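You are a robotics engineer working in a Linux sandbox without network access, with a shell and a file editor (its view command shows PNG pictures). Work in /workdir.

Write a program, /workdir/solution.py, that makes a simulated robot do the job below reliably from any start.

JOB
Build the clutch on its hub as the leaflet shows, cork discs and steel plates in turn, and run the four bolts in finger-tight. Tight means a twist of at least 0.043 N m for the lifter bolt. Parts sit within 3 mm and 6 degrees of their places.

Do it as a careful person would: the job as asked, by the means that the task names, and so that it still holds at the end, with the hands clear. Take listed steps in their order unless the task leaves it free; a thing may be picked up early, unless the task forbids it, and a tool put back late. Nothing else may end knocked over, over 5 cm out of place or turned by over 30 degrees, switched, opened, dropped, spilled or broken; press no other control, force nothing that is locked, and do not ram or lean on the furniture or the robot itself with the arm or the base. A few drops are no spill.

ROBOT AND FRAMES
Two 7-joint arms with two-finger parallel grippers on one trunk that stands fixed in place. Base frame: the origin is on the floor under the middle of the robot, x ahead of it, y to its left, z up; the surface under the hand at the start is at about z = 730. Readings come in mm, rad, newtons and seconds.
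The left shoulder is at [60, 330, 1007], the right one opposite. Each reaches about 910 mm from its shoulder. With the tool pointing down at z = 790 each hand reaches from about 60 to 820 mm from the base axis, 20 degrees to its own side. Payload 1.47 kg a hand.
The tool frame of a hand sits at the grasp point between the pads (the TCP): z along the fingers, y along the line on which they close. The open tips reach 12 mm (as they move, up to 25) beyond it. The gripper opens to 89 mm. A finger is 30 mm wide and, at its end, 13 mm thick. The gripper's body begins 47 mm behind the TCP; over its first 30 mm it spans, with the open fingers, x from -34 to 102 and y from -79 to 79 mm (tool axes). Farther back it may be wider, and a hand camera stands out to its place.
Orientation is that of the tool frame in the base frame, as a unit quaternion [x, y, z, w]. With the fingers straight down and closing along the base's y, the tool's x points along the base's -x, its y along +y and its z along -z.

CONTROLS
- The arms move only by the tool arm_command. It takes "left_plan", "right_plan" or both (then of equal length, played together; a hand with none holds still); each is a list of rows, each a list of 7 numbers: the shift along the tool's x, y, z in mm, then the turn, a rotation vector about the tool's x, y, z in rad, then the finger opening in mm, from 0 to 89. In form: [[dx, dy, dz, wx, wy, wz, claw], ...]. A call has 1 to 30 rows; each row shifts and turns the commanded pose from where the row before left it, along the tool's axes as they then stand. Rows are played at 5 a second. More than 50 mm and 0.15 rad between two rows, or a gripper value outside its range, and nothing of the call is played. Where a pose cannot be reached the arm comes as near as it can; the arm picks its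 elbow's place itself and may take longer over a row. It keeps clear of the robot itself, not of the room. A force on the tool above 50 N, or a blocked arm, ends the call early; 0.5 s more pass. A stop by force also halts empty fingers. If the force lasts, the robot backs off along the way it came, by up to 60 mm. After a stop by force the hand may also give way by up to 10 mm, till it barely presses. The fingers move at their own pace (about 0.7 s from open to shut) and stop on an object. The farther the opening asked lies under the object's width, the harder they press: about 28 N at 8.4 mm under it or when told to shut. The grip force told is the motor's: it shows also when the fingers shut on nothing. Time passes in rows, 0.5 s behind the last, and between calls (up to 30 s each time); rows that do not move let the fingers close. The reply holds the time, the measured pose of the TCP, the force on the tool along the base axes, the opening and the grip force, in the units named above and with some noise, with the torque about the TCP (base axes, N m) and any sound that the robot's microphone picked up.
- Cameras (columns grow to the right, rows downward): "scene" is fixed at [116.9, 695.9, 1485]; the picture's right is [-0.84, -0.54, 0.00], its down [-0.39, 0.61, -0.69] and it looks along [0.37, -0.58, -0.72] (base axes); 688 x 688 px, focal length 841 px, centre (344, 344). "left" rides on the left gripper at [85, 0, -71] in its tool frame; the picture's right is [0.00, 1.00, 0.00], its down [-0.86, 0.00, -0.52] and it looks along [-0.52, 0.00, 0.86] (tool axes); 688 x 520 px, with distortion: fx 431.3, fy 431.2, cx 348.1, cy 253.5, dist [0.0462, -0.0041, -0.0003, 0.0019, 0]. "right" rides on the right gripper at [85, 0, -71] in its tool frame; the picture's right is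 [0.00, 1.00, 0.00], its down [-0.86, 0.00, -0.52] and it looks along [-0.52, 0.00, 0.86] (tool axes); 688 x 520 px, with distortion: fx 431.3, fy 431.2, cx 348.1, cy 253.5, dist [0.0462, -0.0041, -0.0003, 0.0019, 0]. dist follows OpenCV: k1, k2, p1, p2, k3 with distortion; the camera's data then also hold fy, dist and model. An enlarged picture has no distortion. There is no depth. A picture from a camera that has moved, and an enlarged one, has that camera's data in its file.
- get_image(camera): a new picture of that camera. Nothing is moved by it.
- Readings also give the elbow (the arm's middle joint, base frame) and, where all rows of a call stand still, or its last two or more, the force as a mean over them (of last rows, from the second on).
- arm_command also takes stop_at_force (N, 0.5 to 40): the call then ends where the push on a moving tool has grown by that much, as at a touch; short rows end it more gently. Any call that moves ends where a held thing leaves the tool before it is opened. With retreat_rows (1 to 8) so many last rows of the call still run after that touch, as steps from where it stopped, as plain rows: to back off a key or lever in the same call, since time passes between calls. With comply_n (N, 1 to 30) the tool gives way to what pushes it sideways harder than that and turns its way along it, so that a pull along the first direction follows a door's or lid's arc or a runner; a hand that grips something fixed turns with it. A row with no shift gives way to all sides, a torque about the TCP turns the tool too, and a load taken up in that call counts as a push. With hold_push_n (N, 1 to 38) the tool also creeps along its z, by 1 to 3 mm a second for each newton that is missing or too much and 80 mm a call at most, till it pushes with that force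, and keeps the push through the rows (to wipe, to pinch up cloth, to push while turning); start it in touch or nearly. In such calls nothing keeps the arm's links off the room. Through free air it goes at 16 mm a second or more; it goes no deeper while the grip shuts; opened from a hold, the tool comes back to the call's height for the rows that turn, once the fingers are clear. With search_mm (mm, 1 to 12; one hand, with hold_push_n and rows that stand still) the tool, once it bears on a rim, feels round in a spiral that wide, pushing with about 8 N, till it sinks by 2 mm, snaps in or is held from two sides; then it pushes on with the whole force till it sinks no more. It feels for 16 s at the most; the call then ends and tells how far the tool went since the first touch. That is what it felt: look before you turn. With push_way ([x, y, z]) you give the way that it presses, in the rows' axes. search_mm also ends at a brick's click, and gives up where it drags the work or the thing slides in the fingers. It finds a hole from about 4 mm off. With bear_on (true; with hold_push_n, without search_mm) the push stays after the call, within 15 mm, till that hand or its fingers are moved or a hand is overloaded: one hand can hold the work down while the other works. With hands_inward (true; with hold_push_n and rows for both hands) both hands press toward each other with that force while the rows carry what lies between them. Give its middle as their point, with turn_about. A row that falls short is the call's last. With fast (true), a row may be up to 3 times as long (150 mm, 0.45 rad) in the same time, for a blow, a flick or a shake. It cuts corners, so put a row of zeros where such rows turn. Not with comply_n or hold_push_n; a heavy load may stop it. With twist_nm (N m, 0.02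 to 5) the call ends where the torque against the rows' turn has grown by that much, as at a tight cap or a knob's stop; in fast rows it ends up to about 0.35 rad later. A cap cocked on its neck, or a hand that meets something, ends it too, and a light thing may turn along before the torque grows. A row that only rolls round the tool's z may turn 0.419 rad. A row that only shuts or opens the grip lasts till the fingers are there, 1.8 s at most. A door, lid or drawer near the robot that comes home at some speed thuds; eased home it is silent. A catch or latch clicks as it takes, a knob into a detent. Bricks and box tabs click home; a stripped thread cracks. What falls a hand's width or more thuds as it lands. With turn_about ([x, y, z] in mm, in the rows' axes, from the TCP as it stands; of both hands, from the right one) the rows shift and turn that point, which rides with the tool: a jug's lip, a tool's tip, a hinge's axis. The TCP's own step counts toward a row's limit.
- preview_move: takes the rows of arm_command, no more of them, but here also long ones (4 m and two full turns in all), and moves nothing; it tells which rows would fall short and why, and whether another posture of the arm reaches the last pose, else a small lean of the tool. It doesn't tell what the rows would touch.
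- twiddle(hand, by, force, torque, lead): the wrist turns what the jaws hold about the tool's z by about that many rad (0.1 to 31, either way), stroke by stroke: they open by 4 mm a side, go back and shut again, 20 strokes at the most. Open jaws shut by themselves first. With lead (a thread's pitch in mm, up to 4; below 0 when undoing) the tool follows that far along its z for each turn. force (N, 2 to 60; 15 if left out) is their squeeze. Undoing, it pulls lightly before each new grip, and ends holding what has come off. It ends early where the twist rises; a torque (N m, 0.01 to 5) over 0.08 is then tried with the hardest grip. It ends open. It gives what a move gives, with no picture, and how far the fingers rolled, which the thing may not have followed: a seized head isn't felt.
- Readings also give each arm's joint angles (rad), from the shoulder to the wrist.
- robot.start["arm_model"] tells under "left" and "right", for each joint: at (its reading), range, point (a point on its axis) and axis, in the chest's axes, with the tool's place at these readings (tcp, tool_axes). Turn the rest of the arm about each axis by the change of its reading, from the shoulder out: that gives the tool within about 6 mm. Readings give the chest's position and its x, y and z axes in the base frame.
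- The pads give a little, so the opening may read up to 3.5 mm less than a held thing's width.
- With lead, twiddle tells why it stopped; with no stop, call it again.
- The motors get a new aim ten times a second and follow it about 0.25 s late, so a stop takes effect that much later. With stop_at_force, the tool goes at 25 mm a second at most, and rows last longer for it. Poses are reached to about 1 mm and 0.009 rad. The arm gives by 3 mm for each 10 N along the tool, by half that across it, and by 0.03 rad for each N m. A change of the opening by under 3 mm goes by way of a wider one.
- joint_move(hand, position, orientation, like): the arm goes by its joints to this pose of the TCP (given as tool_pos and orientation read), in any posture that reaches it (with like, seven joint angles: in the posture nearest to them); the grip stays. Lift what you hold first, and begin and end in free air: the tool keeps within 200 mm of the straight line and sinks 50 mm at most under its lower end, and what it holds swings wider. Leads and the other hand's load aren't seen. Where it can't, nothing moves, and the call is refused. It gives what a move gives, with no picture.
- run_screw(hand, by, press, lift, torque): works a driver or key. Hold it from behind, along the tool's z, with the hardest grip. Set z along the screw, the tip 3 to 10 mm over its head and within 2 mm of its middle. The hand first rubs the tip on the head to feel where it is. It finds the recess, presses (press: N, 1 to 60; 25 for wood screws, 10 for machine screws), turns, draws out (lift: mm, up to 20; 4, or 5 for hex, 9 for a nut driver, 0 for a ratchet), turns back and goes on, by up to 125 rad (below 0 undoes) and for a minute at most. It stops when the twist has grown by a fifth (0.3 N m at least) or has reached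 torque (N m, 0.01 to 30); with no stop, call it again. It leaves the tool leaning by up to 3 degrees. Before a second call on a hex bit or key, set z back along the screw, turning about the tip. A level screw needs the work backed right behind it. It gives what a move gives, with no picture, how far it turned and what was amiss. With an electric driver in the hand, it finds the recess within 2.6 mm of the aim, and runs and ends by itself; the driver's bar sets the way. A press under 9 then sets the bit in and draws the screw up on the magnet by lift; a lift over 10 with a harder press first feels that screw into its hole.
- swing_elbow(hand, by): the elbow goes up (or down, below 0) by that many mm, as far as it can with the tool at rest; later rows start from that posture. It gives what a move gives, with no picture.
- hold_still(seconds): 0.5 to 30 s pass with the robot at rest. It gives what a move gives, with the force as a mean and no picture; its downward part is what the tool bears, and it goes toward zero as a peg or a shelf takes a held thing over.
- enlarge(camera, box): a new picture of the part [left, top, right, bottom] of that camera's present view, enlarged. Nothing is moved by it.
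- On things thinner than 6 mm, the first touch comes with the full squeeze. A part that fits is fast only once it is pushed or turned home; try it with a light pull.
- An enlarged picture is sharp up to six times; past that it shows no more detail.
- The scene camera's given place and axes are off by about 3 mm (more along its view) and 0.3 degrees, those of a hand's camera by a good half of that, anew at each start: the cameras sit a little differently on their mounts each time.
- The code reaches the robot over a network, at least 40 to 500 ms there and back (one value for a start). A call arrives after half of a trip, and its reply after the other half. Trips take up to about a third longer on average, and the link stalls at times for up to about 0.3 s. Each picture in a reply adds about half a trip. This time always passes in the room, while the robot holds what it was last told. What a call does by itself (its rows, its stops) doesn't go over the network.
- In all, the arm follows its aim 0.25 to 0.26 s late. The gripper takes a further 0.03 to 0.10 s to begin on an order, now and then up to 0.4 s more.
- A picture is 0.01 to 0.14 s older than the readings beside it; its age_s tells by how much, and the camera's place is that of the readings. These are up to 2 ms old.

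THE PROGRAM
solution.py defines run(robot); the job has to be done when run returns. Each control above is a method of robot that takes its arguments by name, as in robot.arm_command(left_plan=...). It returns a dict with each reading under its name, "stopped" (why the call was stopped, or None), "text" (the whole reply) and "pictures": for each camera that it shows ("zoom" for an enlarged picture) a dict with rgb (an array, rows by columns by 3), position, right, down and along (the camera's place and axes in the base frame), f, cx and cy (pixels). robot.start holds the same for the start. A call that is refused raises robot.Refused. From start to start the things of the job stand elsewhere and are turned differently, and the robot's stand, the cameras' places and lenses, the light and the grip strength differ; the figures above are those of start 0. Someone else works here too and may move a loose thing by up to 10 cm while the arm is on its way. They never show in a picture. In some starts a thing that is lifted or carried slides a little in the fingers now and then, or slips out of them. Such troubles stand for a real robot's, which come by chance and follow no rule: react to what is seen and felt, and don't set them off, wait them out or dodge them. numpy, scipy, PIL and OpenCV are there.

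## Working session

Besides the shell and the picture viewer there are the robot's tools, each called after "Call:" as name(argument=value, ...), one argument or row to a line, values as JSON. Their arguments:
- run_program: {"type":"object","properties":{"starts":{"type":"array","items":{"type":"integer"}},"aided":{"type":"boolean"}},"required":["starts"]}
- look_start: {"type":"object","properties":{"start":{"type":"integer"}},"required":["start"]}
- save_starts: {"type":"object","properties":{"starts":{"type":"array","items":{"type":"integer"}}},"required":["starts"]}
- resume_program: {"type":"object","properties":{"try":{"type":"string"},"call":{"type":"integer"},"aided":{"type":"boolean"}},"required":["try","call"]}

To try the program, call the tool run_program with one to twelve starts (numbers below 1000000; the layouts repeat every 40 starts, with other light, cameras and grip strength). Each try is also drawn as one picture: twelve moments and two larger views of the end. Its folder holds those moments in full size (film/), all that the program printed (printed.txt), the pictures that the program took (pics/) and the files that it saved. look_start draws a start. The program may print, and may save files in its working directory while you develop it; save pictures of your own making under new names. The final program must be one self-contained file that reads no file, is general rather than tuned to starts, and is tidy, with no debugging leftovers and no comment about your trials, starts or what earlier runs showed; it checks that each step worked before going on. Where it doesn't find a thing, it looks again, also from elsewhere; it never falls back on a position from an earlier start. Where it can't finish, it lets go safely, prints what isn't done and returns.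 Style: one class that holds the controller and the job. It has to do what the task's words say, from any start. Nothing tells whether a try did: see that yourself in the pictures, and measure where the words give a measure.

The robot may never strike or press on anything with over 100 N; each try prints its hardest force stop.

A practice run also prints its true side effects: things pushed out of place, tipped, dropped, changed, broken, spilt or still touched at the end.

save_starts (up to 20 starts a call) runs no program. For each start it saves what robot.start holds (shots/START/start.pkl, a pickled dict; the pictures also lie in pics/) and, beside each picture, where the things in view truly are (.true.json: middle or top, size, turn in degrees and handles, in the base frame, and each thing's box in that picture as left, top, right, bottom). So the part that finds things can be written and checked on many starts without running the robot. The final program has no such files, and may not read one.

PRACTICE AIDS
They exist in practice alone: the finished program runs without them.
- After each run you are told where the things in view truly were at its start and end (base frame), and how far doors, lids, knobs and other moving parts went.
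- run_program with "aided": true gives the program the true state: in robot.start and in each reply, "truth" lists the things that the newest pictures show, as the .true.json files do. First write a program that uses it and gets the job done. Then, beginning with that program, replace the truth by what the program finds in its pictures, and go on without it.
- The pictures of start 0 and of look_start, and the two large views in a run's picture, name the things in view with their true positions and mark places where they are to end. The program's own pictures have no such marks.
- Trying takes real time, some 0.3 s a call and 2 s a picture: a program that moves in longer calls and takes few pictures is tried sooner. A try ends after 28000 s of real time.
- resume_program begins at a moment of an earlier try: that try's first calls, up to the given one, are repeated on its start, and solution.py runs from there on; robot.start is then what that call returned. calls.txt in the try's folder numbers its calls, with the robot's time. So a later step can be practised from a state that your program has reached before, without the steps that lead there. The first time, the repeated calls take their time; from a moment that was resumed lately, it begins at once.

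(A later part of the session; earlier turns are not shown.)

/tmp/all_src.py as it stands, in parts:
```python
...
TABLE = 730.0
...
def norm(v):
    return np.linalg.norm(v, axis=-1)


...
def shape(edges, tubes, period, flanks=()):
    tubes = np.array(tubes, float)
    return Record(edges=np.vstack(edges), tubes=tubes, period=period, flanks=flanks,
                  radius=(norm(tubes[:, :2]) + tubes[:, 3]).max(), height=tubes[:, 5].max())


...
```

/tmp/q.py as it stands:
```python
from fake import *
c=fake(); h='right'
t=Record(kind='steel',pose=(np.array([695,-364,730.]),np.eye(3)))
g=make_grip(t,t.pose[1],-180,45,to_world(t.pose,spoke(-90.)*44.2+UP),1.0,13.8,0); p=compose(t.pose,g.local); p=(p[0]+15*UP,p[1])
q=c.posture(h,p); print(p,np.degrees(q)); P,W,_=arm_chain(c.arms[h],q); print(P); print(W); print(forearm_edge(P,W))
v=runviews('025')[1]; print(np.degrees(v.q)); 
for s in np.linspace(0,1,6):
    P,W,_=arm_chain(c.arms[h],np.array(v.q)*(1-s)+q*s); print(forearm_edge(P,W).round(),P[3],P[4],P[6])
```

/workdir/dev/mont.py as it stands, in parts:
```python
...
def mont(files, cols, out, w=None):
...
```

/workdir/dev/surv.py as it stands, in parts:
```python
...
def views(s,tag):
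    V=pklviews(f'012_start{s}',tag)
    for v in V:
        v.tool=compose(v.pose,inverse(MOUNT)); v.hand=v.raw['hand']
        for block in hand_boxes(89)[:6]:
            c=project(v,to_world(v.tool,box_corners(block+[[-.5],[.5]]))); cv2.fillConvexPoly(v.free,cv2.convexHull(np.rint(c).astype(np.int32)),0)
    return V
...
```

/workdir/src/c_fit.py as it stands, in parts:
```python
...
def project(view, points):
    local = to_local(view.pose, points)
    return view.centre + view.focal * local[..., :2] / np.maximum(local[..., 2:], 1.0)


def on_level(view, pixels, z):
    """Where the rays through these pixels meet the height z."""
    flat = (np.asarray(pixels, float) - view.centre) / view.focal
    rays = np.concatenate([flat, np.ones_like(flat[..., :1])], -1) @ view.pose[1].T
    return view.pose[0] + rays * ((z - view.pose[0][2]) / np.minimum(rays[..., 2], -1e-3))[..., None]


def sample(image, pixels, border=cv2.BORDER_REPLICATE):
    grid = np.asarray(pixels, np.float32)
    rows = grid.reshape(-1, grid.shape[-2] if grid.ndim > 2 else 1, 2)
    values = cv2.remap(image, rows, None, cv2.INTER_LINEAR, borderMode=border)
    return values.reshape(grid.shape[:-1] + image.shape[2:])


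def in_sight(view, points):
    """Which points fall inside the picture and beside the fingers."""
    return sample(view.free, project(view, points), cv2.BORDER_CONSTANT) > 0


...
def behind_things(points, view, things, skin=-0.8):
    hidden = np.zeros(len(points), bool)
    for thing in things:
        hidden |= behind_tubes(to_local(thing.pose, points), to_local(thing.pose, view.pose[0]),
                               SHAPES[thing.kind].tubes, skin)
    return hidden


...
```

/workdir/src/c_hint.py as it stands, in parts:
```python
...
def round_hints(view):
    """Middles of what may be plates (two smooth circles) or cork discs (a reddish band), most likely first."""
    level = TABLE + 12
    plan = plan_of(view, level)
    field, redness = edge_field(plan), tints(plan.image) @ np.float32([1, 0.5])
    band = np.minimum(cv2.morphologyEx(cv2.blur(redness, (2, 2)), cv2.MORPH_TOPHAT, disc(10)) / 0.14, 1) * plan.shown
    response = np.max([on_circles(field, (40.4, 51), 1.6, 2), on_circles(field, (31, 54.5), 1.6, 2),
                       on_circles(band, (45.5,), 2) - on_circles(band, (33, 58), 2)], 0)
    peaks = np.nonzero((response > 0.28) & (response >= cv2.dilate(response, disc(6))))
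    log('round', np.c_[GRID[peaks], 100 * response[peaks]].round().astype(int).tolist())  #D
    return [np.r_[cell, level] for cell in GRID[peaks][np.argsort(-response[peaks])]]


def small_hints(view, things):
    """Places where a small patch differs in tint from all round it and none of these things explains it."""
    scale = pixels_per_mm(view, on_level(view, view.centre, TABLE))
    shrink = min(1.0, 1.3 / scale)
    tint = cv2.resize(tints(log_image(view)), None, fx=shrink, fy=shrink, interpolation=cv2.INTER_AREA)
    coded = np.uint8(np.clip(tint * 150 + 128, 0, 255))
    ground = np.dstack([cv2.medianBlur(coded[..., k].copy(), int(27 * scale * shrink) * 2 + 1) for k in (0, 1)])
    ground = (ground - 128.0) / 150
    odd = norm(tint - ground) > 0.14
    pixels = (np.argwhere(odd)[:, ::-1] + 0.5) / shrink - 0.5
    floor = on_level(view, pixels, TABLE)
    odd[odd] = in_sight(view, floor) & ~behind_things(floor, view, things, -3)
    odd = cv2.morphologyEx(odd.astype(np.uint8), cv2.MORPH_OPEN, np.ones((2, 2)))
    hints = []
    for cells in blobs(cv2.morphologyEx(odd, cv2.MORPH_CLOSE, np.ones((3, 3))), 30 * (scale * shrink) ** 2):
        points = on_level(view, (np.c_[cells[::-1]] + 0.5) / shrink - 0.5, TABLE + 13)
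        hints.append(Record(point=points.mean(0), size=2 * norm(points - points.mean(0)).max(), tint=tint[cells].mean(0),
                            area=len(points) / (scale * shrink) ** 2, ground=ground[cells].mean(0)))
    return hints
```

```bash
cd /workdir; cat src/p_handle.py; cat dev/q.py; cat dev/surv.py; cat dev/hooks.py; cat dev/build.py; cat dev/x3.py
```

```text
    # ------------------------------------------------------------ picking up

    def covers_of(self, thing):
        return [other for other in [self.hub, *self.built] if other is not thing]

    def see_again(self, hand, thing, doubt):
        """Fits a thing anew where it is thought to be; tells whether it is there."""
        view = self.look(hand, skin(thing), 5)
        found = fit(view, thing.kind, thing.pose, doubt, self.covers_of(thing))
        log('  again', desc(found), 'moved', change_between(thing.pose, found.pose)[:3])  #D
        if found.score > 0.4:
            thing.pose = found.pose
        return found.score > 0.4

    def grip_choices(self, hand, thing):
        """The grips that this hand can take on a thing, best first."""
        obstacles, choices = self.obstacles(hand, [thing]), []
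        for grip in grips_on(thing):
            pose = compose(thing.pose, grip.local)
            strain = self.strain(hand, pose, obstacles)
            room = -1 if strain is None else self.room(pose, obstacles, grip.opening, grip.width)
            if room > -0.3:
                again = sum(norm(to_world(thing.pose, grip.point) - tried) < 15 for tried in thing.tried)
                choices.append((grip.cost + strain + 1.2 * max(0, 4 - room) + 4 * again, grip, pose, room))
        for cost, grip, pose, room in sorted(choices, key=itemgetter(0)):
            above = [(pose[0] + HOVER * grip.way + z * UP, pose[1]) for z in (0, 25, 60, 100)]
            if all(self.room(stop, obstacles, grip.opening) > min(room, 2) - 0.5
                   and self.strain(hand, stop, obstacles) is not None for stop in above):
                log('grip', hand, thing.kind, 'cost %.1f room %.1f' % (cost, room), 'at', to_world(thing.pose, grip.point), 'below', grip.below, 'width', grip.width, 'z', pose[1][:, 2], 'of', len(choices))  #D
                yield grip

    def close_in(self, hand, thing, grip):
        """Brings the open fingers round a thing; tells whether they are where they should be."""
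        for _ in range(3):
            before, goal = self.push(hand), compose(thing.pose, grip.local)
            free = self.slide(hand, (goal[0] + grip.floored * UP, goal[1]), 3, stop_at_force=8)
            if grip.floored or not free:
                self.press(hand, 3, -grip.way)
            bears = self.push(hand) - before > 1.7
            if not self.see_again(hand, thing, spread(1, 1, 1, 1)):
                return False
            miss = to_world(self.tool(hand), to_local(grip.local, grip.point)) - to_world(thing.pose, grip.point)
            depth, aside = grip.below - miss @ grip.way, abs(miss @ goal[1][:, 1])
            log('  close in', miss, 'depth %.1f of %.1f aside %.1f' % (depth, grip.below, aside), 'push %.1f' % (self.push(hand) - before))  #D
            if aside < 2.5 and depth > grip.least and (bears or depth < grip.below + 1.4):
                return True
            if bears and aside < 2.5:
                return False
            self.shift(hand, 4 * grip.way)
        return False

    def push(self, hand):
        return self.state[hand + "_force"][2]

    def holds(self, hand):
        load = self.load[hand]
        return load is not None and self.opening(hand) > load.width - 2.2

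    def see_load(self, hand, doubt, also=()):
        """Measures where the held thing sits in the hand; gives the picture, or None if it is not seen."""
        load = self.load[hand]
        guess = Record(kind=load.kind, pose=compose(self.tool(hand), load.held))
        view = self.look(hand, np.vstack([skin(guess), *also]), 3)
        found = fit(view, load.kind, guess.pose, doubt)
        log('  load sc %.2f' % found.score, 'slid', change_between(load.held, compose(inverse(view.tool), found.pose)) * [1, 1, 1, 57, 57, 57], 'opening', self.opening(hand), self.state[hand + '_finger_force'])  #D
        if found.score < 0.4:
            return None
        load.held = compose(inverse(view.tool), found.pose)
        return view

    def lift_off(self, hand):
        """Raises the held thing, first drawing it out from under the hub's flange."""
        points = to_local(self.hub.pose, self.load_points(hand, self.aim[hand]))
        under = (norm(points[:, :2]) < FLANGE + 4) & (points[:, 2] < FLANGE_TOP)
        if under.any():
            self.shift(hand, UP * np.clip(FLANGE_TOP - 7 - points[under, 2].max(), 1, 12), 3)
            way = unit(points.mean(0) * [1, 1, 0]) @ self.hub.pose[1].T
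            self.shift(hand, way * (FLANGE + 7 - norm(points[:, :2]).min()), 4, stop_at_force=10)
        self.shift(hand, 26 * UP, 5)

    def pick_up(self, hand, thing, grip):
        """One go at picking a thing up; tells whether it is in the hand."""
        self.set_claw(hand, grip.opening)
        pose = compose(thing.pose, grip.local)
        thing.tried.append(to_world(thing.pose, grip.point))
        if not self.travel(hand, (pose[0] + HOVER * grip.way, pose[1])):
            return False
        if self.see_again(hand, thing, spread(2, 1.5, 2, 2)) and self.close_in(hand, thing, grip):
            held = compose(inverse(self.tool(hand)), thing.pose)
            self.set_claw(hand, grip.claw, 2)
            log('  shut', self.opening(hand), self.state[hand + '_finger_force'], self.state[hand + '_force'])  #D
            self.load[hand] = Record(kind=thing.kind, held=held, width=grip.width)
            if self.holds(hand):
                self.lift_off(hand)
            if self.holds(hand) and self.see_load(hand, spread(1.5, 1.5, 3, 3)):
                self.load[hand].width = self.opening(hand)
                self.loose = [other for other in self.loose if other is not thing]
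                return True
            self.let_go(hand, grip.opening)
        self.shift(hand, 20 * grip.way)
        return False

    def let_go(self, hand, opening):
        self.load[hand] = None
        self.set_claw(hand, opening, 2)

    # ---------------------------------------------------------------- fitting

    def tool_for(self, hand, place, height):
        """The tool's pose that holds the load over its place on the hub, at a height."""
        goal = compose(self.hub.pose, (np.r_[place[0][:2], height], place[1]))
        return compose(goal, inverse(self.load[hand].held))

    def turns_for(self, hand, place, mouth):
        """The ways to turn the load over its place, best first, each with the height it can go down to."""
        load, obstacles, choices = self.load[hand], self.obstacles(hand), []
        heights = np.arange(mouth + 6, max(place[0][2], mouth - 12), -0.5)
        for angle in range(0, 360, SHAPES[load.kind].period if load.kind not in SLIM else 15):
            turned = (place[0], place[1] @ about_z(angle))
            strains = [self.strain(hand, self.tool_for(hand, turned, mouth + rise), obstacles) for rise in (0, 50)]
            if None in strains:
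                continue
            clear = bisect(heights, False, key=lambda z: self.room(self.tool_for(hand, turned, z), obstacles,
                                                                   load.width + RELEASE, load.width) < 0.8)
            if clear:
                depth = heights[clear - 1]
                away = abs(self.posture(hand, self.tool_for(hand, turned, mouth)) - self.joints(hand)).max()
                choices.append((max(strains) + 0.4 * away + 0.25 * depth + max(0, depth - mouth + 6), turned, depth))
        log('turns', [(round(float(c[0]), 1), round(float(c[2]), 1)) for c in sorted(choices, key=itemgetter(0))[:4]])  #D
        return [choice[1:] for choice in sorted(choices, key=itemgetter(0))]

    def hub_in(self, view, part):
        """The hub's pose as this view shows it, from whatever lies nearest to the part's place."""
        if part.kind in RINGS:
            return fit(view, "hub", self.hub.pose, spread(1.2, 0.8, 0.3, 0.3), [part, *self.built])
        if part.kind in ("gold", "spring"):
            return fit(view, "posts", self.hub.pose, spread(1.2, 0.5, 0.05, 0.3))
        mark = next(thing for thing in self.built if thing.kind == ("gold" if part.kind == "star" else "star"))
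        covers = [thing for thing in (part, *self.built) if thing.kind == part.kind]
        found = fit(view, mark.kind, mark.pose, spread(1.2, 0.5, 0.5, 0.5), covers)
        return Record(pose=(self.hub.pose[0] + found.pose[0] - mark.pose[0], self.hub.pose[1]), score=found.score)

    def line_up(self, hand, place, height, tolerance, tries=6):
        """Brings the load over its place until the picture shows it within the tolerance."""
        load, goal = self.load[hand], (np.r_[place[0][:2], height], place[1])
        posts = to_world(self.hub.pose, [(*post, POST_TOP) for post in POSTS])
        offsets = [np.zeros(3)]
        for attempt in range(tries):
            pose = self.tool_for(hand, place, height)
            self.slide(hand, (pose[0] + np.mean(offsets[-3:], 0), pose[1]), 3, stop_at_force=6)
            view = self.holds(hand) and self.see_load(hand, spread(0.7, 0.7, 1.5, 1.5), [posts - 7, posts + 7])
            if not view:
                return False
            part = Record(kind=load.kind, pose=compose(view.tool, load.held))
            hub = self.hub_in(view, part)
            miss = change_between(compose(hub.pose, goal), part.pose)
            log('  miss', miss * [1, 1, 1, 57, 57, 57], 'hub', to_world(hub.pose, goal[0]) - to_world(self.hub.pose, goal[0]), 'sc %.2f' % hub.score, 'F', self.state[hand + '_force'])  #D
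            if norm(miss[:2]) < tolerance * (1 + 0.15 * attempt) and norm(miss[3:]) < 0.04:
                return True
            asked = to_world(self.aim[hand], load.held[0]) - to_world(self.hub.pose, goal[0])
            offsets.append((asked - miss[:3]) * [1, 1, 0])
        return norm(miss[:2]) < 2.5 * tolerance

    def sink(self, hand, way_down, enough):
        """Lowers the load onto the posts; tells whether it went down far enough."""
        start = self.tool(hand)[0][2]
        if not self.shift(hand, -way_down * UP, 1.2, stop_at_force=3.5) and start - self.tool(hand)[0][2] < enough:
            self.press(hand, 5, rows=2, search_mm=2.5)
        log('  sank %.1f of %.1f' % (start - self.tool(hand)[0][2], way_down), self.state[hand + '_force'])  #D
        return start - self.tool(hand)[0][2] >= enough

    def put_on(self, hand, place):
        """Sets the load onto the hub and lets it go there; tells whether it came to that."""
        kind = self.load[hand].kind
        mouth = DRUM_TOP if kind in RINGS else POST_TOP
        over = {"cork": 0.7, "steel": 0.7, "bolt": 5}.get(kind, 2)
        for turned, depth in self.turns_for(hand, place, mouth)[:4]:
            height = max(depth, mouth + over)
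            if self.travel(hand, self.tool_for(hand, turned, height + 14)):
                break
        else:
            return False
        for _ in range(3):
            if not self.line_up(hand, turned, height, 0.9 if kind in RINGS else 0.7):
                return False
            if kind in RINGS or self.sink(hand, height - depth, height - max(depth + 1, mouth - 2.5)):
                return True
            self.shift(hand, 6 * UP, 3)
        return False

    # ------------------------------------------------------------------ bolts

    def height_of(self, thing):
        return to_local(self.hub.pose, thing.pose[0])[2]

    def see_bolt(self, hand, bolt):
        """Measures a bolt in its post; gives the way from the finger tips to their place on its head, or None."""
        view = self.look(hand, to_world(self.hub.pose, [(*post, POST_TOP + 6) for post in POSTS]), 12)
        hub = self.hub_in(view, bolt)
        seat = to_local(self.hub.pose, bolt.pose[0])
        found = fit(view, "bolt", (to_world(hub.pose, seat), bolt.pose[1]), spread(0.5, 2, 3, 3), any_twist=True)
        seat[2] = to_local(hub.pose, found.pose[0])[2]
        log('  bolt', desc(found), to_local(hub.pose, found.pose[0]), 'hub sc %.2f' % hub.score)  #D
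        if min(found.score, hub.score) < 0.4:
            return None
        bolt.pose = (to_world(self.hub.pose, seat), found.pose[1])
        return to_world(hub.pose, seat + 16.3 * UP) - to_world(view.tool, tip_reach(10) * UP)

    def strokes(self, hand, offset, rolls):
        """Moves by an offset and turns a bolt by strokes of so many rows; tells whether they met a twist."""
        start = (self.aim[hand][0] + offset, self.aim[hand][1])
        rows = [(0, 4), *[(ROLL, 4)] * rolls, (0, 4), (0, 15), *[(-ROLL, 15)] * rolls, (0, 15)]
        rows = [[0, 0, 0, 0, 0, np.radians(roll), claw] for roll, claw in rows] * (29 // len(rows))
        if self.play(hand, [[*offset @ start[1], 0, 0, 0, 15]] + rows, twist_nm=FINGER_TIGHT):
            return False
        met = "torque" in self.state["stopped"]
        self.set_claw(hand, 15)
        self.slide(hand, start)
        return met

    def run_in(self, hand, bolt):
        """Turns a bolt with the fingers until it is down on its post and tight; tells whether it is.

        Beside other bolts the fingers only have room while they close along a side of the square of posts.
        """
        crowded = any(other.kind == "bolt" and 10 < norm(other.pose[0] - bolt.pose[0]) < 36 for other in self.built)
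        rolls = 2 if crowded else 5
        self.set_claw(hand, 15)
        obstacles, over = self.obstacles(hand), bolt.pose[0] + (tip_reach(10) + 26) * UP
        poses = [(over, self.hub.pose[1] @ hand_axes(side + ROLL, 0)) for side in range(0, 360, 90)]
        poses = [pose for pose in poses if (self.hub.pose[0] - over) @ pose[1][:, 0] > 0
                 and self.strain(hand, pose, obstacles) is not None]
        poses.sort(key=lambda pose: self.strain(hand, pose, obstacles))
        if not any(self.travel(hand, pose) for pose in poses):
            return False
        met = tight = False
        for _ in range(36):
            before = heading(bolt.pose[1][:, 0])
            miss = self.see_bolt(hand, bolt)
            if miss is None:
                break
            log('HEIGHT %.1f' % self.height_of(bolt), 'hex %.1f' % wrap(heading(bolt.pose[1][:, 0]), 60), miss, self.state['t'])  #D
            tight = (met and abs(wrap(heading(bolt.pose[1][:, 0]) - before, 60)) < 4
                     and self.height_of(bolt) < BOLT_SEAT + 1.8)
            if tight:
                break
            if norm(miss) > 2.6:
                self.shift(hand, miss * 0.85, 2, stop_at_force=6)
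            met = norm(miss) <= 2.6 and self.strokes(hand, 0.4 * miss - rolls * 0.12 * UP, rolls)
        self.shift(hand, 25 * UP)
        return tight
from surv import *
import lib; lib.log=lambda *a:0
rows=[]
for s in SET:
    K=known(s); V=views(s,'wide')
    hub=max((fit(v,'hub',(np.r_[HUB[s],738.],np.eye(3)),spread(5,1,.3,1)) for v in (V[3],V[7],V[2])),key=lambda t:t.score)
    small=[t for t in K if kind_of(t) in('spring','bolt','star')]; seen=[0]*len(small)
    for v in V:
        things=[hub]+[fit(v,kind_of(t),(np.array(t['centre'])-UP*SHAPES[kind_of(t)].height/2,np.eye(3)),spread(2,2,6,2),any_twist=True) for t in K if kind_of(t) in('cork','steel','gold')]
        for h in small_hints(v,things):
            rel=h.point-hub.pose[0]
            if not(-130<rel[0]<330 and -450<rel[1]<480) or (rel[0]>280 and abs(rel[1])<260): continue
            d=[norm(on_level(v,project(v,t['centre']),743)-h.point) for t in small]; k=np.argmin(d)
            ok=d[k]<14; seen[k]+=ok
            rows.append((s,kind_of(small[k]) if ok else '-',*rel[:2],h.size,h.area,*h.tint,*h.ground))
    print(s,'%.2f'%hub.score,[(kind_of(t)[:2],n) for t,n in zip(small,seen)])
pickle.dump(rows,open('/tmp/rows.pkl','wb'))
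im=np.full((800,1600,3),255,np.uint8); col={'-':(0,0,255),'spring':(255,0,0),'bolt':(0,160,0),'star':(0,0,0)}
for r in rows:
    cv2.circle(im,(int(400+r[7]*700),int(300+r[6]*700)),2,col[r[1]],-1); cv2.circle(im,(int(1200+r[3]*.8),int(350-r[2]*.8)),2,col[r[1]],-1)
    cv2.circle(im,(int(850+r[4]*8),int(790-min(r[5],1200)/4)),2,col[r[1]],-1)
cv2.line(im,(400,0),(400,800),0); cv2.line(im,(0,300),(800,300),0); cv2.imwrite('../view/a.png',im); print(sum(r[1]=='-' for r in rows),len(rows))
from lib import *
SET=(0,2,3,6,8,9,12,15,20,21,22,23)
def views(s,tag):
    V=pklviews(f'012_start{s}',tag)
    for v in V:
        v.tool=compose(v.pose,inverse(MOUNT)); v.hand=v.raw['hand']
        for block in hand_boxes(89)[:6]:
            c=project(v,to_world(v.tool,box_corners(block+[[-.5],[.5]]))); cv2.fillConvexPoly(v.free,cv2.convexHull(np.rint(c).astype(np.int32)),0)
    return V
def known(s):
    from truth import truth
    T={tuple(t['centre']):t for t in truth(s)}
    for v in pklviews(f'012_start{s}','wide'):
        for t in (v.raw['truth'] or []):
            if 'board' not in t['name'] and not any(norm(np.array(k)-t['centre'])<1.5 for k in T): T[tuple(t['centre'])]=t
    return [t for t in T.values() if any(k in t['name'] for k in ('cork','steel','gold','spring','star','bolt'))]
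HUB={0:(430,-25),2:(530,-25),3:(380,-80),6:(530,-30),8:(380,-126),9:(430,-25),12:(480,-180),15:(430,-25),20:(330,-125),21:(530,-25),22:(380,-75),23:(430,-25)}
KIND={'cork':'cork','steel':'steel','gold':'gold','blue':'spring','star':'star','lifter':'bolt'}
def kind_of(t): return KIND[t['name'].split()[0]]


# ---- development hooks (not part of the final program)
import pickle as _pk, os as _os, time as _time
np.set_printoptions(precision=2, suppress=True, linewidth=200, legacy='1.25')
_LOG = open('log.txt', 'a', buffering=1) if _os.path.basename(_os.getcwd()) not in ('dev', 'workdir') else None
_N = [0, 0]
RESUME = None
def log(*a):
    print('[%d/%d]' % tuple(_N), *a, file=_LOG)
def desc(t): return '%s %s tilt %.1f yaw %.1f sc %.2f' % (t.kind, t.pose[0], degrees_between(t.pose[1][:, 2], UP), heading(t.pose[1][:, 0]), t.score)
def _hook():
    call, picture, init = Clutch.call, Clutch.picture, Clutch.__init__
    last = [None]
    def call2(self, control, **k):
        self._q = {h: self.joints(h) for h in HANDS}
        if last[0] not in (None, 'enlarge'):
            with open('states.pk', 'ab') as f: _pk.dump((_N[0], _pk.dumps({a: b for a, b in self.__dict__.items() if a not in ('robot', 'state', 'views')})), f)
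        r = call(self, control, **k); _N[0] += 1; last[0] = control
        if r.get('stopped'): log(control, 'STOP', r['stopped'].split(';')[0].split('(the readings')[0][:110].replace('the force on the tool changed by as much as was asked', 'touch'))
        for key in r:
            if 'sound' in key or 'heard' in key: log('SOUND', r[key])
        if control == 'joint_move':
            q = np.array(r[k['hand'] + '_joint angles'])
            if abs(q - k['like']).max() > 0.3: log('JOINTS DIFFER', np.degrees(q).round(), 'asked', np.degrees(k['like']).round(), r[k['hand'] + '_tool_pos'], r[k['hand'] + '_elbow'])
        if control == 'twiddle' or 'search_mm' in k: log(' | '.join(l for l in r['text'].split('\n') if not l.startswith(('left', 'right', 'chest', 't:')))[:420])
        return r
    def picture2(self, hand, box=(0, 0, *FRAME)):
        v = picture(self, hand, box); _N[1] += 1
        d = dict(png=cv2.imencode('.jpg', v.rgb[..., ::-1], [1, 97, cv2.IMWRITE_JPEG_SAMPLING_FACTOR, cv2.IMWRITE_JPEG_SAMPLING_FACTOR_444])[1], pose=v.pose, tool=v.tool, focal=v.focal, centre=v.centre, hand=hand, opening=self.opening(hand), n=tuple(_N), aim=self.aim[hand], measured=self.measured(hand), q=self.state[hand + '_joint angles'], truth=self.state.get('truth'))
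        with open('views.pk', 'ab') as f: _pk.dump(d, f)
        return v
    def init2(self, robot):
        if 'arm_model' not in robot.start: robot.start['arm_model'] = _pk.load(open('/workdir/runs/007_start0/arm.pkl', 'rb'))
        extra = 'chest position' not in robot.start
        if extra: robot.start.update(robot.hold_still(seconds=.5))
        init(self, robot)
        if RESUME:
            _N[0] = RESUME[1] + extra; path = '/workdir/runs/%s/states.pk' % RESUME[0]
            if _os.path.exists(path):
                with open(path, 'rb') as f:
                    while True:
                        try: n, d = _pk.load(f)
                        except EOFError: break
                        if n <= RESUME[1]: keep = d
                    self.__dict__.update(_pk.loads(keep))
                for h in HANDS:
                    if norm(self.aim[h][0] - self.measured(h)[0]) > 3: self.aim[h] = self.measured(h)
    Clutch.call, Clutch.picture, Clutch.__init__ = call2, picture2, init2
_hook()
import glob,sys,re
src=''.join(open(f).read() for f in sorted(glob.glob('/workdir/src/*.py')))
if sys.argv[1:]==['final']:
    src=''.join(l for l in src.splitlines(True) if not l.rstrip().endswith('#D'))
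else:
    src+=open('/workdir/dev/hooks.py').read()
    for a in sys.argv[1:]:
        if ':' in a: src=src.replace('RESUME = None','RESUME = (%r, %s)'%tuple(a.split(':')))
        else: src+='\n\n'+open(f'/workdir/dev/{a}.py').read()
open('/workdir/solution.py','w').write(src); compile(src,'solution.py','exec'); print(len(src.splitlines()),'lines')
P0={'cork':[(396,196,743),(503,240,743),(474,383,743),(597,355,740)],'steel':[(563,-309,740),(481,-411,740),(370,-107,737)],'gold':[(418,-262,743)],'star':[(493,38,739)],
 'spring':[(515,-84,730),(618,57,736),(641,-110,736),(672,117,730)],'bolt':[(332,49,730),(504,-25,730),(709,-281,730),(718,-96,730)]}
def setup(c,resumed=None):
    c.hub=Record(kind='hub',pose=(np.array([429.8,-25.6,738.]),np.eye(3)))
    c.loose=[Record(kind=k,pose=(np.array(p,float),np.eye(3)),tried=[]) for k in P0 for p in P0[k]]
    c.leaflet=balls(np.array([(750+z*.45,y,730+z) for y in range(-190,240,15) for z in range(0,290,15)],float),10)
    if resumed:
        c.mount['right']=(MOUNT[0]+MOUNT[1]@[.59,.6,4.92],MOUNT[1]); c.mount['left']=(MOUNT[0]+MOUNT[1]@[.61,1.6,.01],MOUNT[1])
    else:
        for h in HANDS: c.swing_to(h,c.rest_pose(h),c.posture(h,c.rest_pose(h))); c.calibrate(h)
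def getit(c,kind,hand=None):
    t=[t for t in c.loose if t.kind==kind][0]; h=hand or c.hands_for(t.pose[0])[0]
    for k in range(3):
        c.set_claw(h,89); assert c.view_from(h,middle(t),250,ignore=[])
        small=kind in('bolt','spring'); v=c.look(h,skin(t),12); f=max((fit(v,kind,(t.pose[0],R),spread(3,.7 if small else 3,1 if small else 7,3),[c.hub],any_twist=True) for R in [np.eye(3)]+[turn(.3*spoke(a*60.)) for a in range(6) if kind=='star']),key=attrgetter('score')); t.pose=f.pose; log('seen',desc(f))
        if c.pick_up(h,t,next(c.grip_choices(h,t))): return h
    assert 0
def result(c,h,kind,place):
    c.set_claw(h,89); c.view_from(h,to_world(c.hub.pose,[0,0,50]),220,(62,))
    v=c.look(h,skin(c.hub)[skin(c.hub)[:,2]>755],6); hub=fit(v,'hub',c.hub.pose,spread(1,1,.3,.3),c.built)
    t=max((fit(v,kind,compose(c.hub.pose,(place[0]+UP*z,place[1])),spread(1,3,4,2),[c.hub],any_twist=kind=='spring') for z in(0,6,12,20)),key=lambda t:t.score); log('RESULT',desc(t),to_local(hub.pose,t.pose[0]),'for',place[0])
    c.built.append(Record(kind=kind,pose=compose(c.hub.pose,place if kind!='star' else compose(inverse(hub.pose),t.pose))))
def ring(c,kind,z):
    h=getit(c,kind); place=(np.array([0,0,z]),np.eye(3)); turned,depth=c.turns_for(h,place,DRUM_TOP)[0]; depth=max(depth,DRUM_TOP+.5)
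    assert c.travel(h,c.tool_for(h,turned,depth+14))
    ok=c.line_up(h,turned,depth,.9); log('lined',ok,depth)
    c.let_go(h,c.opening(h)+7); c.shift(h,UP*25); result(c,h,kind,place)
STACK=[('cork',26),('steel',29),('cork',31),('steel',34),('cork',36),('steel',39),('cork',41)]
```

```bash
cd /workdir; python3 - <<'E'
import re
p='src/c_fit.py'; s=open(p).read()
s=s.replace('''    return sample(view.free, project(view, points), cv2.BORDER_CONSTANT) > 0
''','''    return sample(view.free, project(view, points), cv2.BORDER_CONSTANT) > 0
''')
open(p,'w').write(s)
p='src/c_hint.py'; s=open(p).read()
s=s.replace('''    odd = norm(tint - ground) > 0.14
    pixels = (np.argwhere(odd)[:, ::-1] + 0.5) / shrink - 0.5
    floor = on_level(view, pixels, TABLE)
    odd[odd] = in_sight(view, floor) & ~behind_things(floor, view, things, -3)
''','''    odd = (norm(tint - ground) > 0.14) & (cv2.resize(view.free, tint.shape[1::-1]) > 0)
    odd[odd] = ~behind_things(on_level(view, (np.argwhere(odd)[:, ::-1] + 0.5) / shrink - 0.5, TABLE), view, things, -3)
''').replace('response > 0.28','response > 0.33')
open(p,'w').write(s)
E
cd dev; cat lib.py; time python3 q.py
```

```text
import glob,pickle,sys,os,time,json
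sys.path.insert(0,'/workdir/dev')
from mont import mont
_src=''.join(open(_f).read() for _f in sorted(glob.glob('/workdir/src/*.py'))); open('/tmp/all_src.py','w').write(_src); exec(compile(_src,'/tmp/all_src.py','exec'),globals())
np.set_printoptions(precision=2,suppress=True,linewidth=200)
def oldviews(run,tag):
    L=pickle.load(open(f'/workdir/runs/{run}/log.pkl','rb'))
    return [make_view(l['pics']['zoom']) for l in L if l['name']=='enlarge' and l['tag']==tag]
def draw(view,things,im=None,sc=1,col=(0,255,0),covers=()):
    im=cv2.resize(view.rgb[...,::-1].copy(),None,fx=sc,fy=sc,interpolation=cv2.INTER_CUBIC) if im is None else im
    for t in things:
        P,T=outline(view,t.kind,t.pose,covers)
        for u in (project(view,P)+.5)*sc-.5: cv2.circle(im,(int(u[0]*16),int(u[1]*16)),14,col,-1,cv2.LINE_AA,4)
    return im
def desc(t): return '%s %s tilt %.1f yaw %.1f sc %.2f'%(t.kind,t.pose[0],degrees_between(t.pose[1][:,2],UP),heading(t.pose[1][:,0]),t.score)
def pklviews(run,tag=None):
    out=[]
    for c in pickle.load(open(f'/workdir/runs/{run}/views.pkl','rb')):
        if tag is None or c['tag']==tag:
            c['rgb']=cv2.imdecode(c['png'],1)[...,::-1]; v=make_view(c); v.raw=c; out.append(v)
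    return out
def runviews(run,idx=None):
    out={}; f=open(glob.glob(f'/workdir/runs/{run}*/views.pk')[0] if not os.path.exists(f'/workdir/runs/{run}') else f'/workdir/runs/{run}/views.pk','rb')
    while 1:
        try: d=pickle.load(f)
        except EOFError: break
        if idx is not None and d['n'][1] not in idx: continue
        rgb=np.ascontiguousarray(cv2.imdecode(d.pop('png'),1)[...,::-1]); v=Record(rgb=rgb,blurred={},free=np.ones(rgb.shape[:2],np.uint8),**d)
        for block in hand_boxes(min(v.opening,89))[:6]:
            c=project(v,to_world(v.tool,box_corners(block+[[-.5],[.5]]))); cv2.fillConvexPoly(v.free,cv2.convexHull(np.rint(c).astype(np.int32)),0)
        out[d['n'][1]]=v
    return out
def show(run,idx,cols=4,w=480,out='/workdir/view/a.png'):
    V=runviews(run,idx); ims=[]
    for i,v in V.items():
        im=v.rgb[...,::-1].copy(); cv2.putText(im,'%d (%d)'%(i,v.n[0]),(8,30),0,1,(0,255,255),2); ims.append(im)
    mont(ims,cols,out,w)
def log(*a): print(*a)
0 0.73 [('sp', np.int64(3)), ('sp', np.int64(3)), ('sp', np.int64(3)), ('sp', np.int64(3)), ('st', np.int64(1)), ('bo', 0), ('bo', np.int64(3)), ('bo', np.int64(2))]
2 0.69 [('sp', np.int64(3)), ('sp', np.int64(4)), ('sp', np.int64(4)), ('sp', np.int64(3)), ('st', np.int64(0)), ('bo', np.int64(2)), ('bo', np.int64(2)), ('bo', np.int64(3))]
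3 0.60 [('sp', np.int64(3)), ('sp', np.int64(4)), ('sp', np.int64(3)), ('sp', np.int64(5)), ('st', np.int64(0)), ('bo', np.int64(3)), ('bo', np.int64(4)), ('bo', np.int64(3))]
6 0.71 [('sp', np.int64(1)), ('sp', np.int64(4)), ('sp', np.int64(3)), ('st', np.int64(0)), ('bo', np.int64(3)), ('bo', np.int64(3)), ('bo', np.int64(3)), ('sp', np.int64(0))]
8 0.57 [('sp', np.int64(3)), ('sp', np.int64(3)), ('sp', np.int64(3)), ('sp', np.int64(4)), ('st', np.int64(1)), ('bo', np.int64(3)), ('bo', np.int64(2)), ('bo', np.int64(0)), ('bo', np.int64(0))]
9 0.63 [('sp', np.int64(3)), ('sp', np.int64(1)), ('sp', np.int64(1)), ('sp', np.int64(3)), ('st', np.int64(0)), ('bo', np.int64(2)), ('bo', np.int64(0)), ('bo', np.int64(3))]
12 0.67 [('sp', np.int64(0)), ('sp', np.int64(3)), ('sp', np.int64(4)), ('sp', np.int64(3)), ('st', np.int64(4)), ('bo', np.int64(0)), ('bo', np.int64(4)), ('bo', np.int64(2))]
15 0.66 [('sp', np.int64(3)), ('sp', np.int64(3)), ('sp', np.int64(3)), ('sp', np.int64(3)), ('st', np.int64(1)), ('bo', np.int64(3)), ('bo', np.int64(3)), ('bo', np.int64(3))]
20 0.54 [('sp', np.int64(3)), ('sp', np.int64(3)), ('sp', np.int64(1)), ('sp', np.int64(1)), ('st', np.int64(0)), ('bo', np.int64(3)), ('bo', np.int64(5)), ('bo', np.int64(3))]
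21 0.73 [('sp', np.int64(3)), ('sp', np.int64(3)), ('sp', np.int64(0)), ('sp', np.int64(3)), ('st', np.int64(0)), ('bo', np.int64(3)), ('bo', np.int64(3)), ('bo', np.int64(3))]
22 0.57 [('sp', np.int64(3)), ('sp', np.int64(1)), ('sp', np.int64(3)), ('sp', np.int64(3)), ('st', np.int64(5)), ('bo', np.int64(3)), ('bo', np.int64(5)), ('bo', np.int64(1))]
23 0.65 [('sp', np.int64(3)), ('sp', np.int64(3)), ('sp', np.int64(3)), ('sp', np.int64(3)), ('st', np.int64(1)), ('bo', np.int64(3)), ('bo', np.int64(3)), ('bo', np.int64(3))]
1590 1828
real	0m37.220s
user	1m6.124s
sys	0m0.394s
```

View /workdir/start0/pics/000_scene.png

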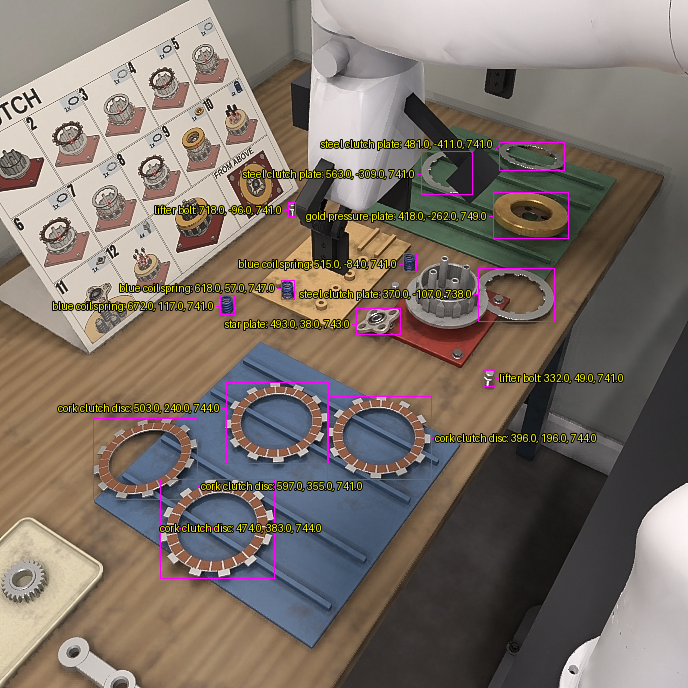

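View /workdir/view/a.png

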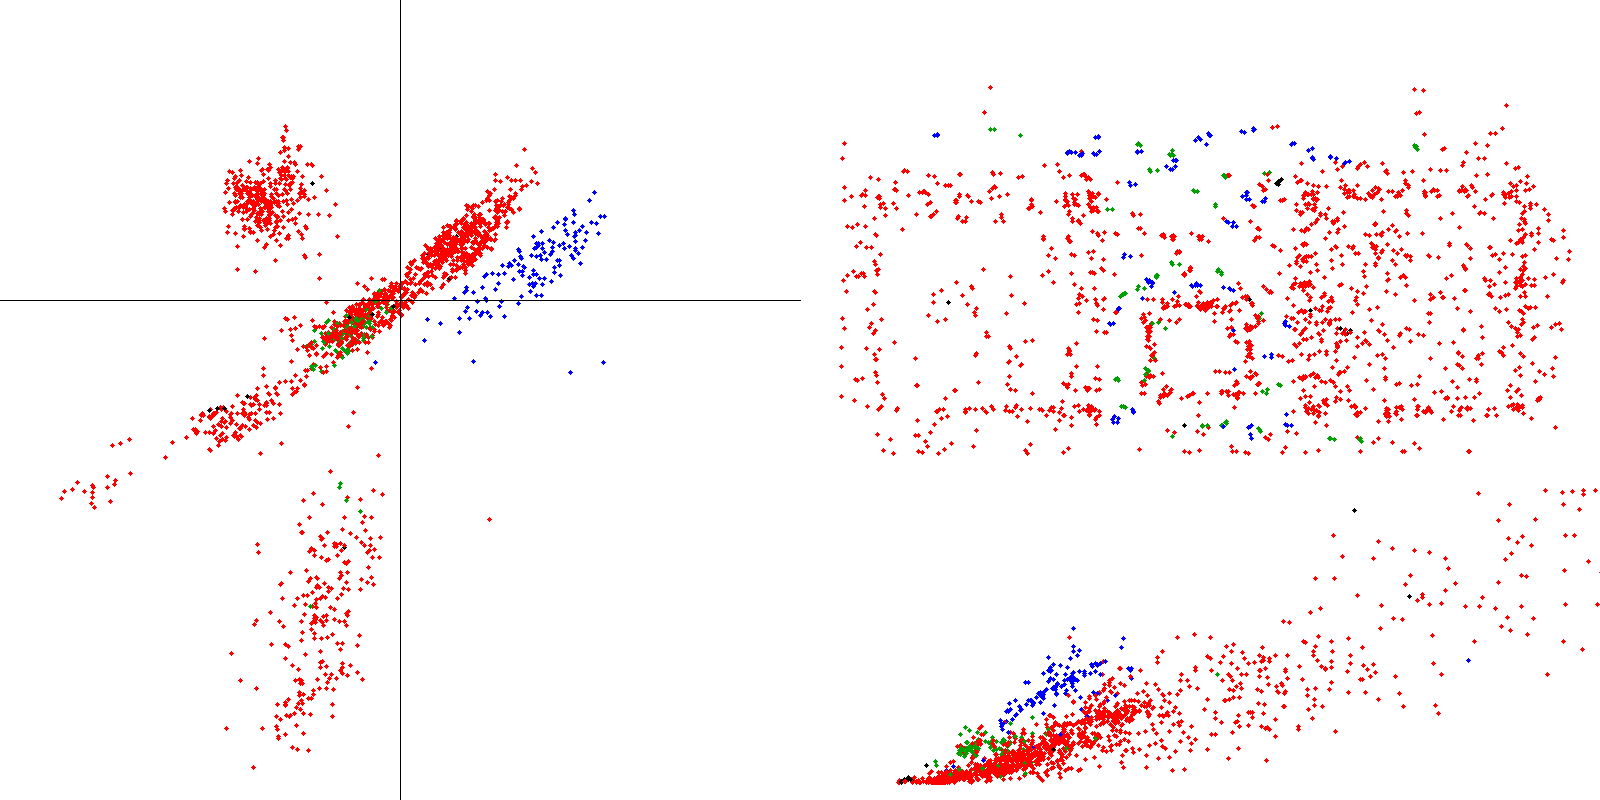

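```bash
cd /workdir/dev; cat > q2.py <<'E'
from surv import *
ims=[]
for s,k in ((0,3),(2,3),(3,7),(9,7)):
    v=views(s,'wide')[k]; print(v.rgb.shape,v.focal); ims.append(v.rgb[...,::-1])
mont(ims,2,'../view/a.png',900)
E
python3 q2.py
```

```text
(516, 688, 3) 434.6
(516, 688, 3) 434.6
(516, 688, 3) 434.6
(516, 688, 3) 434.6
```

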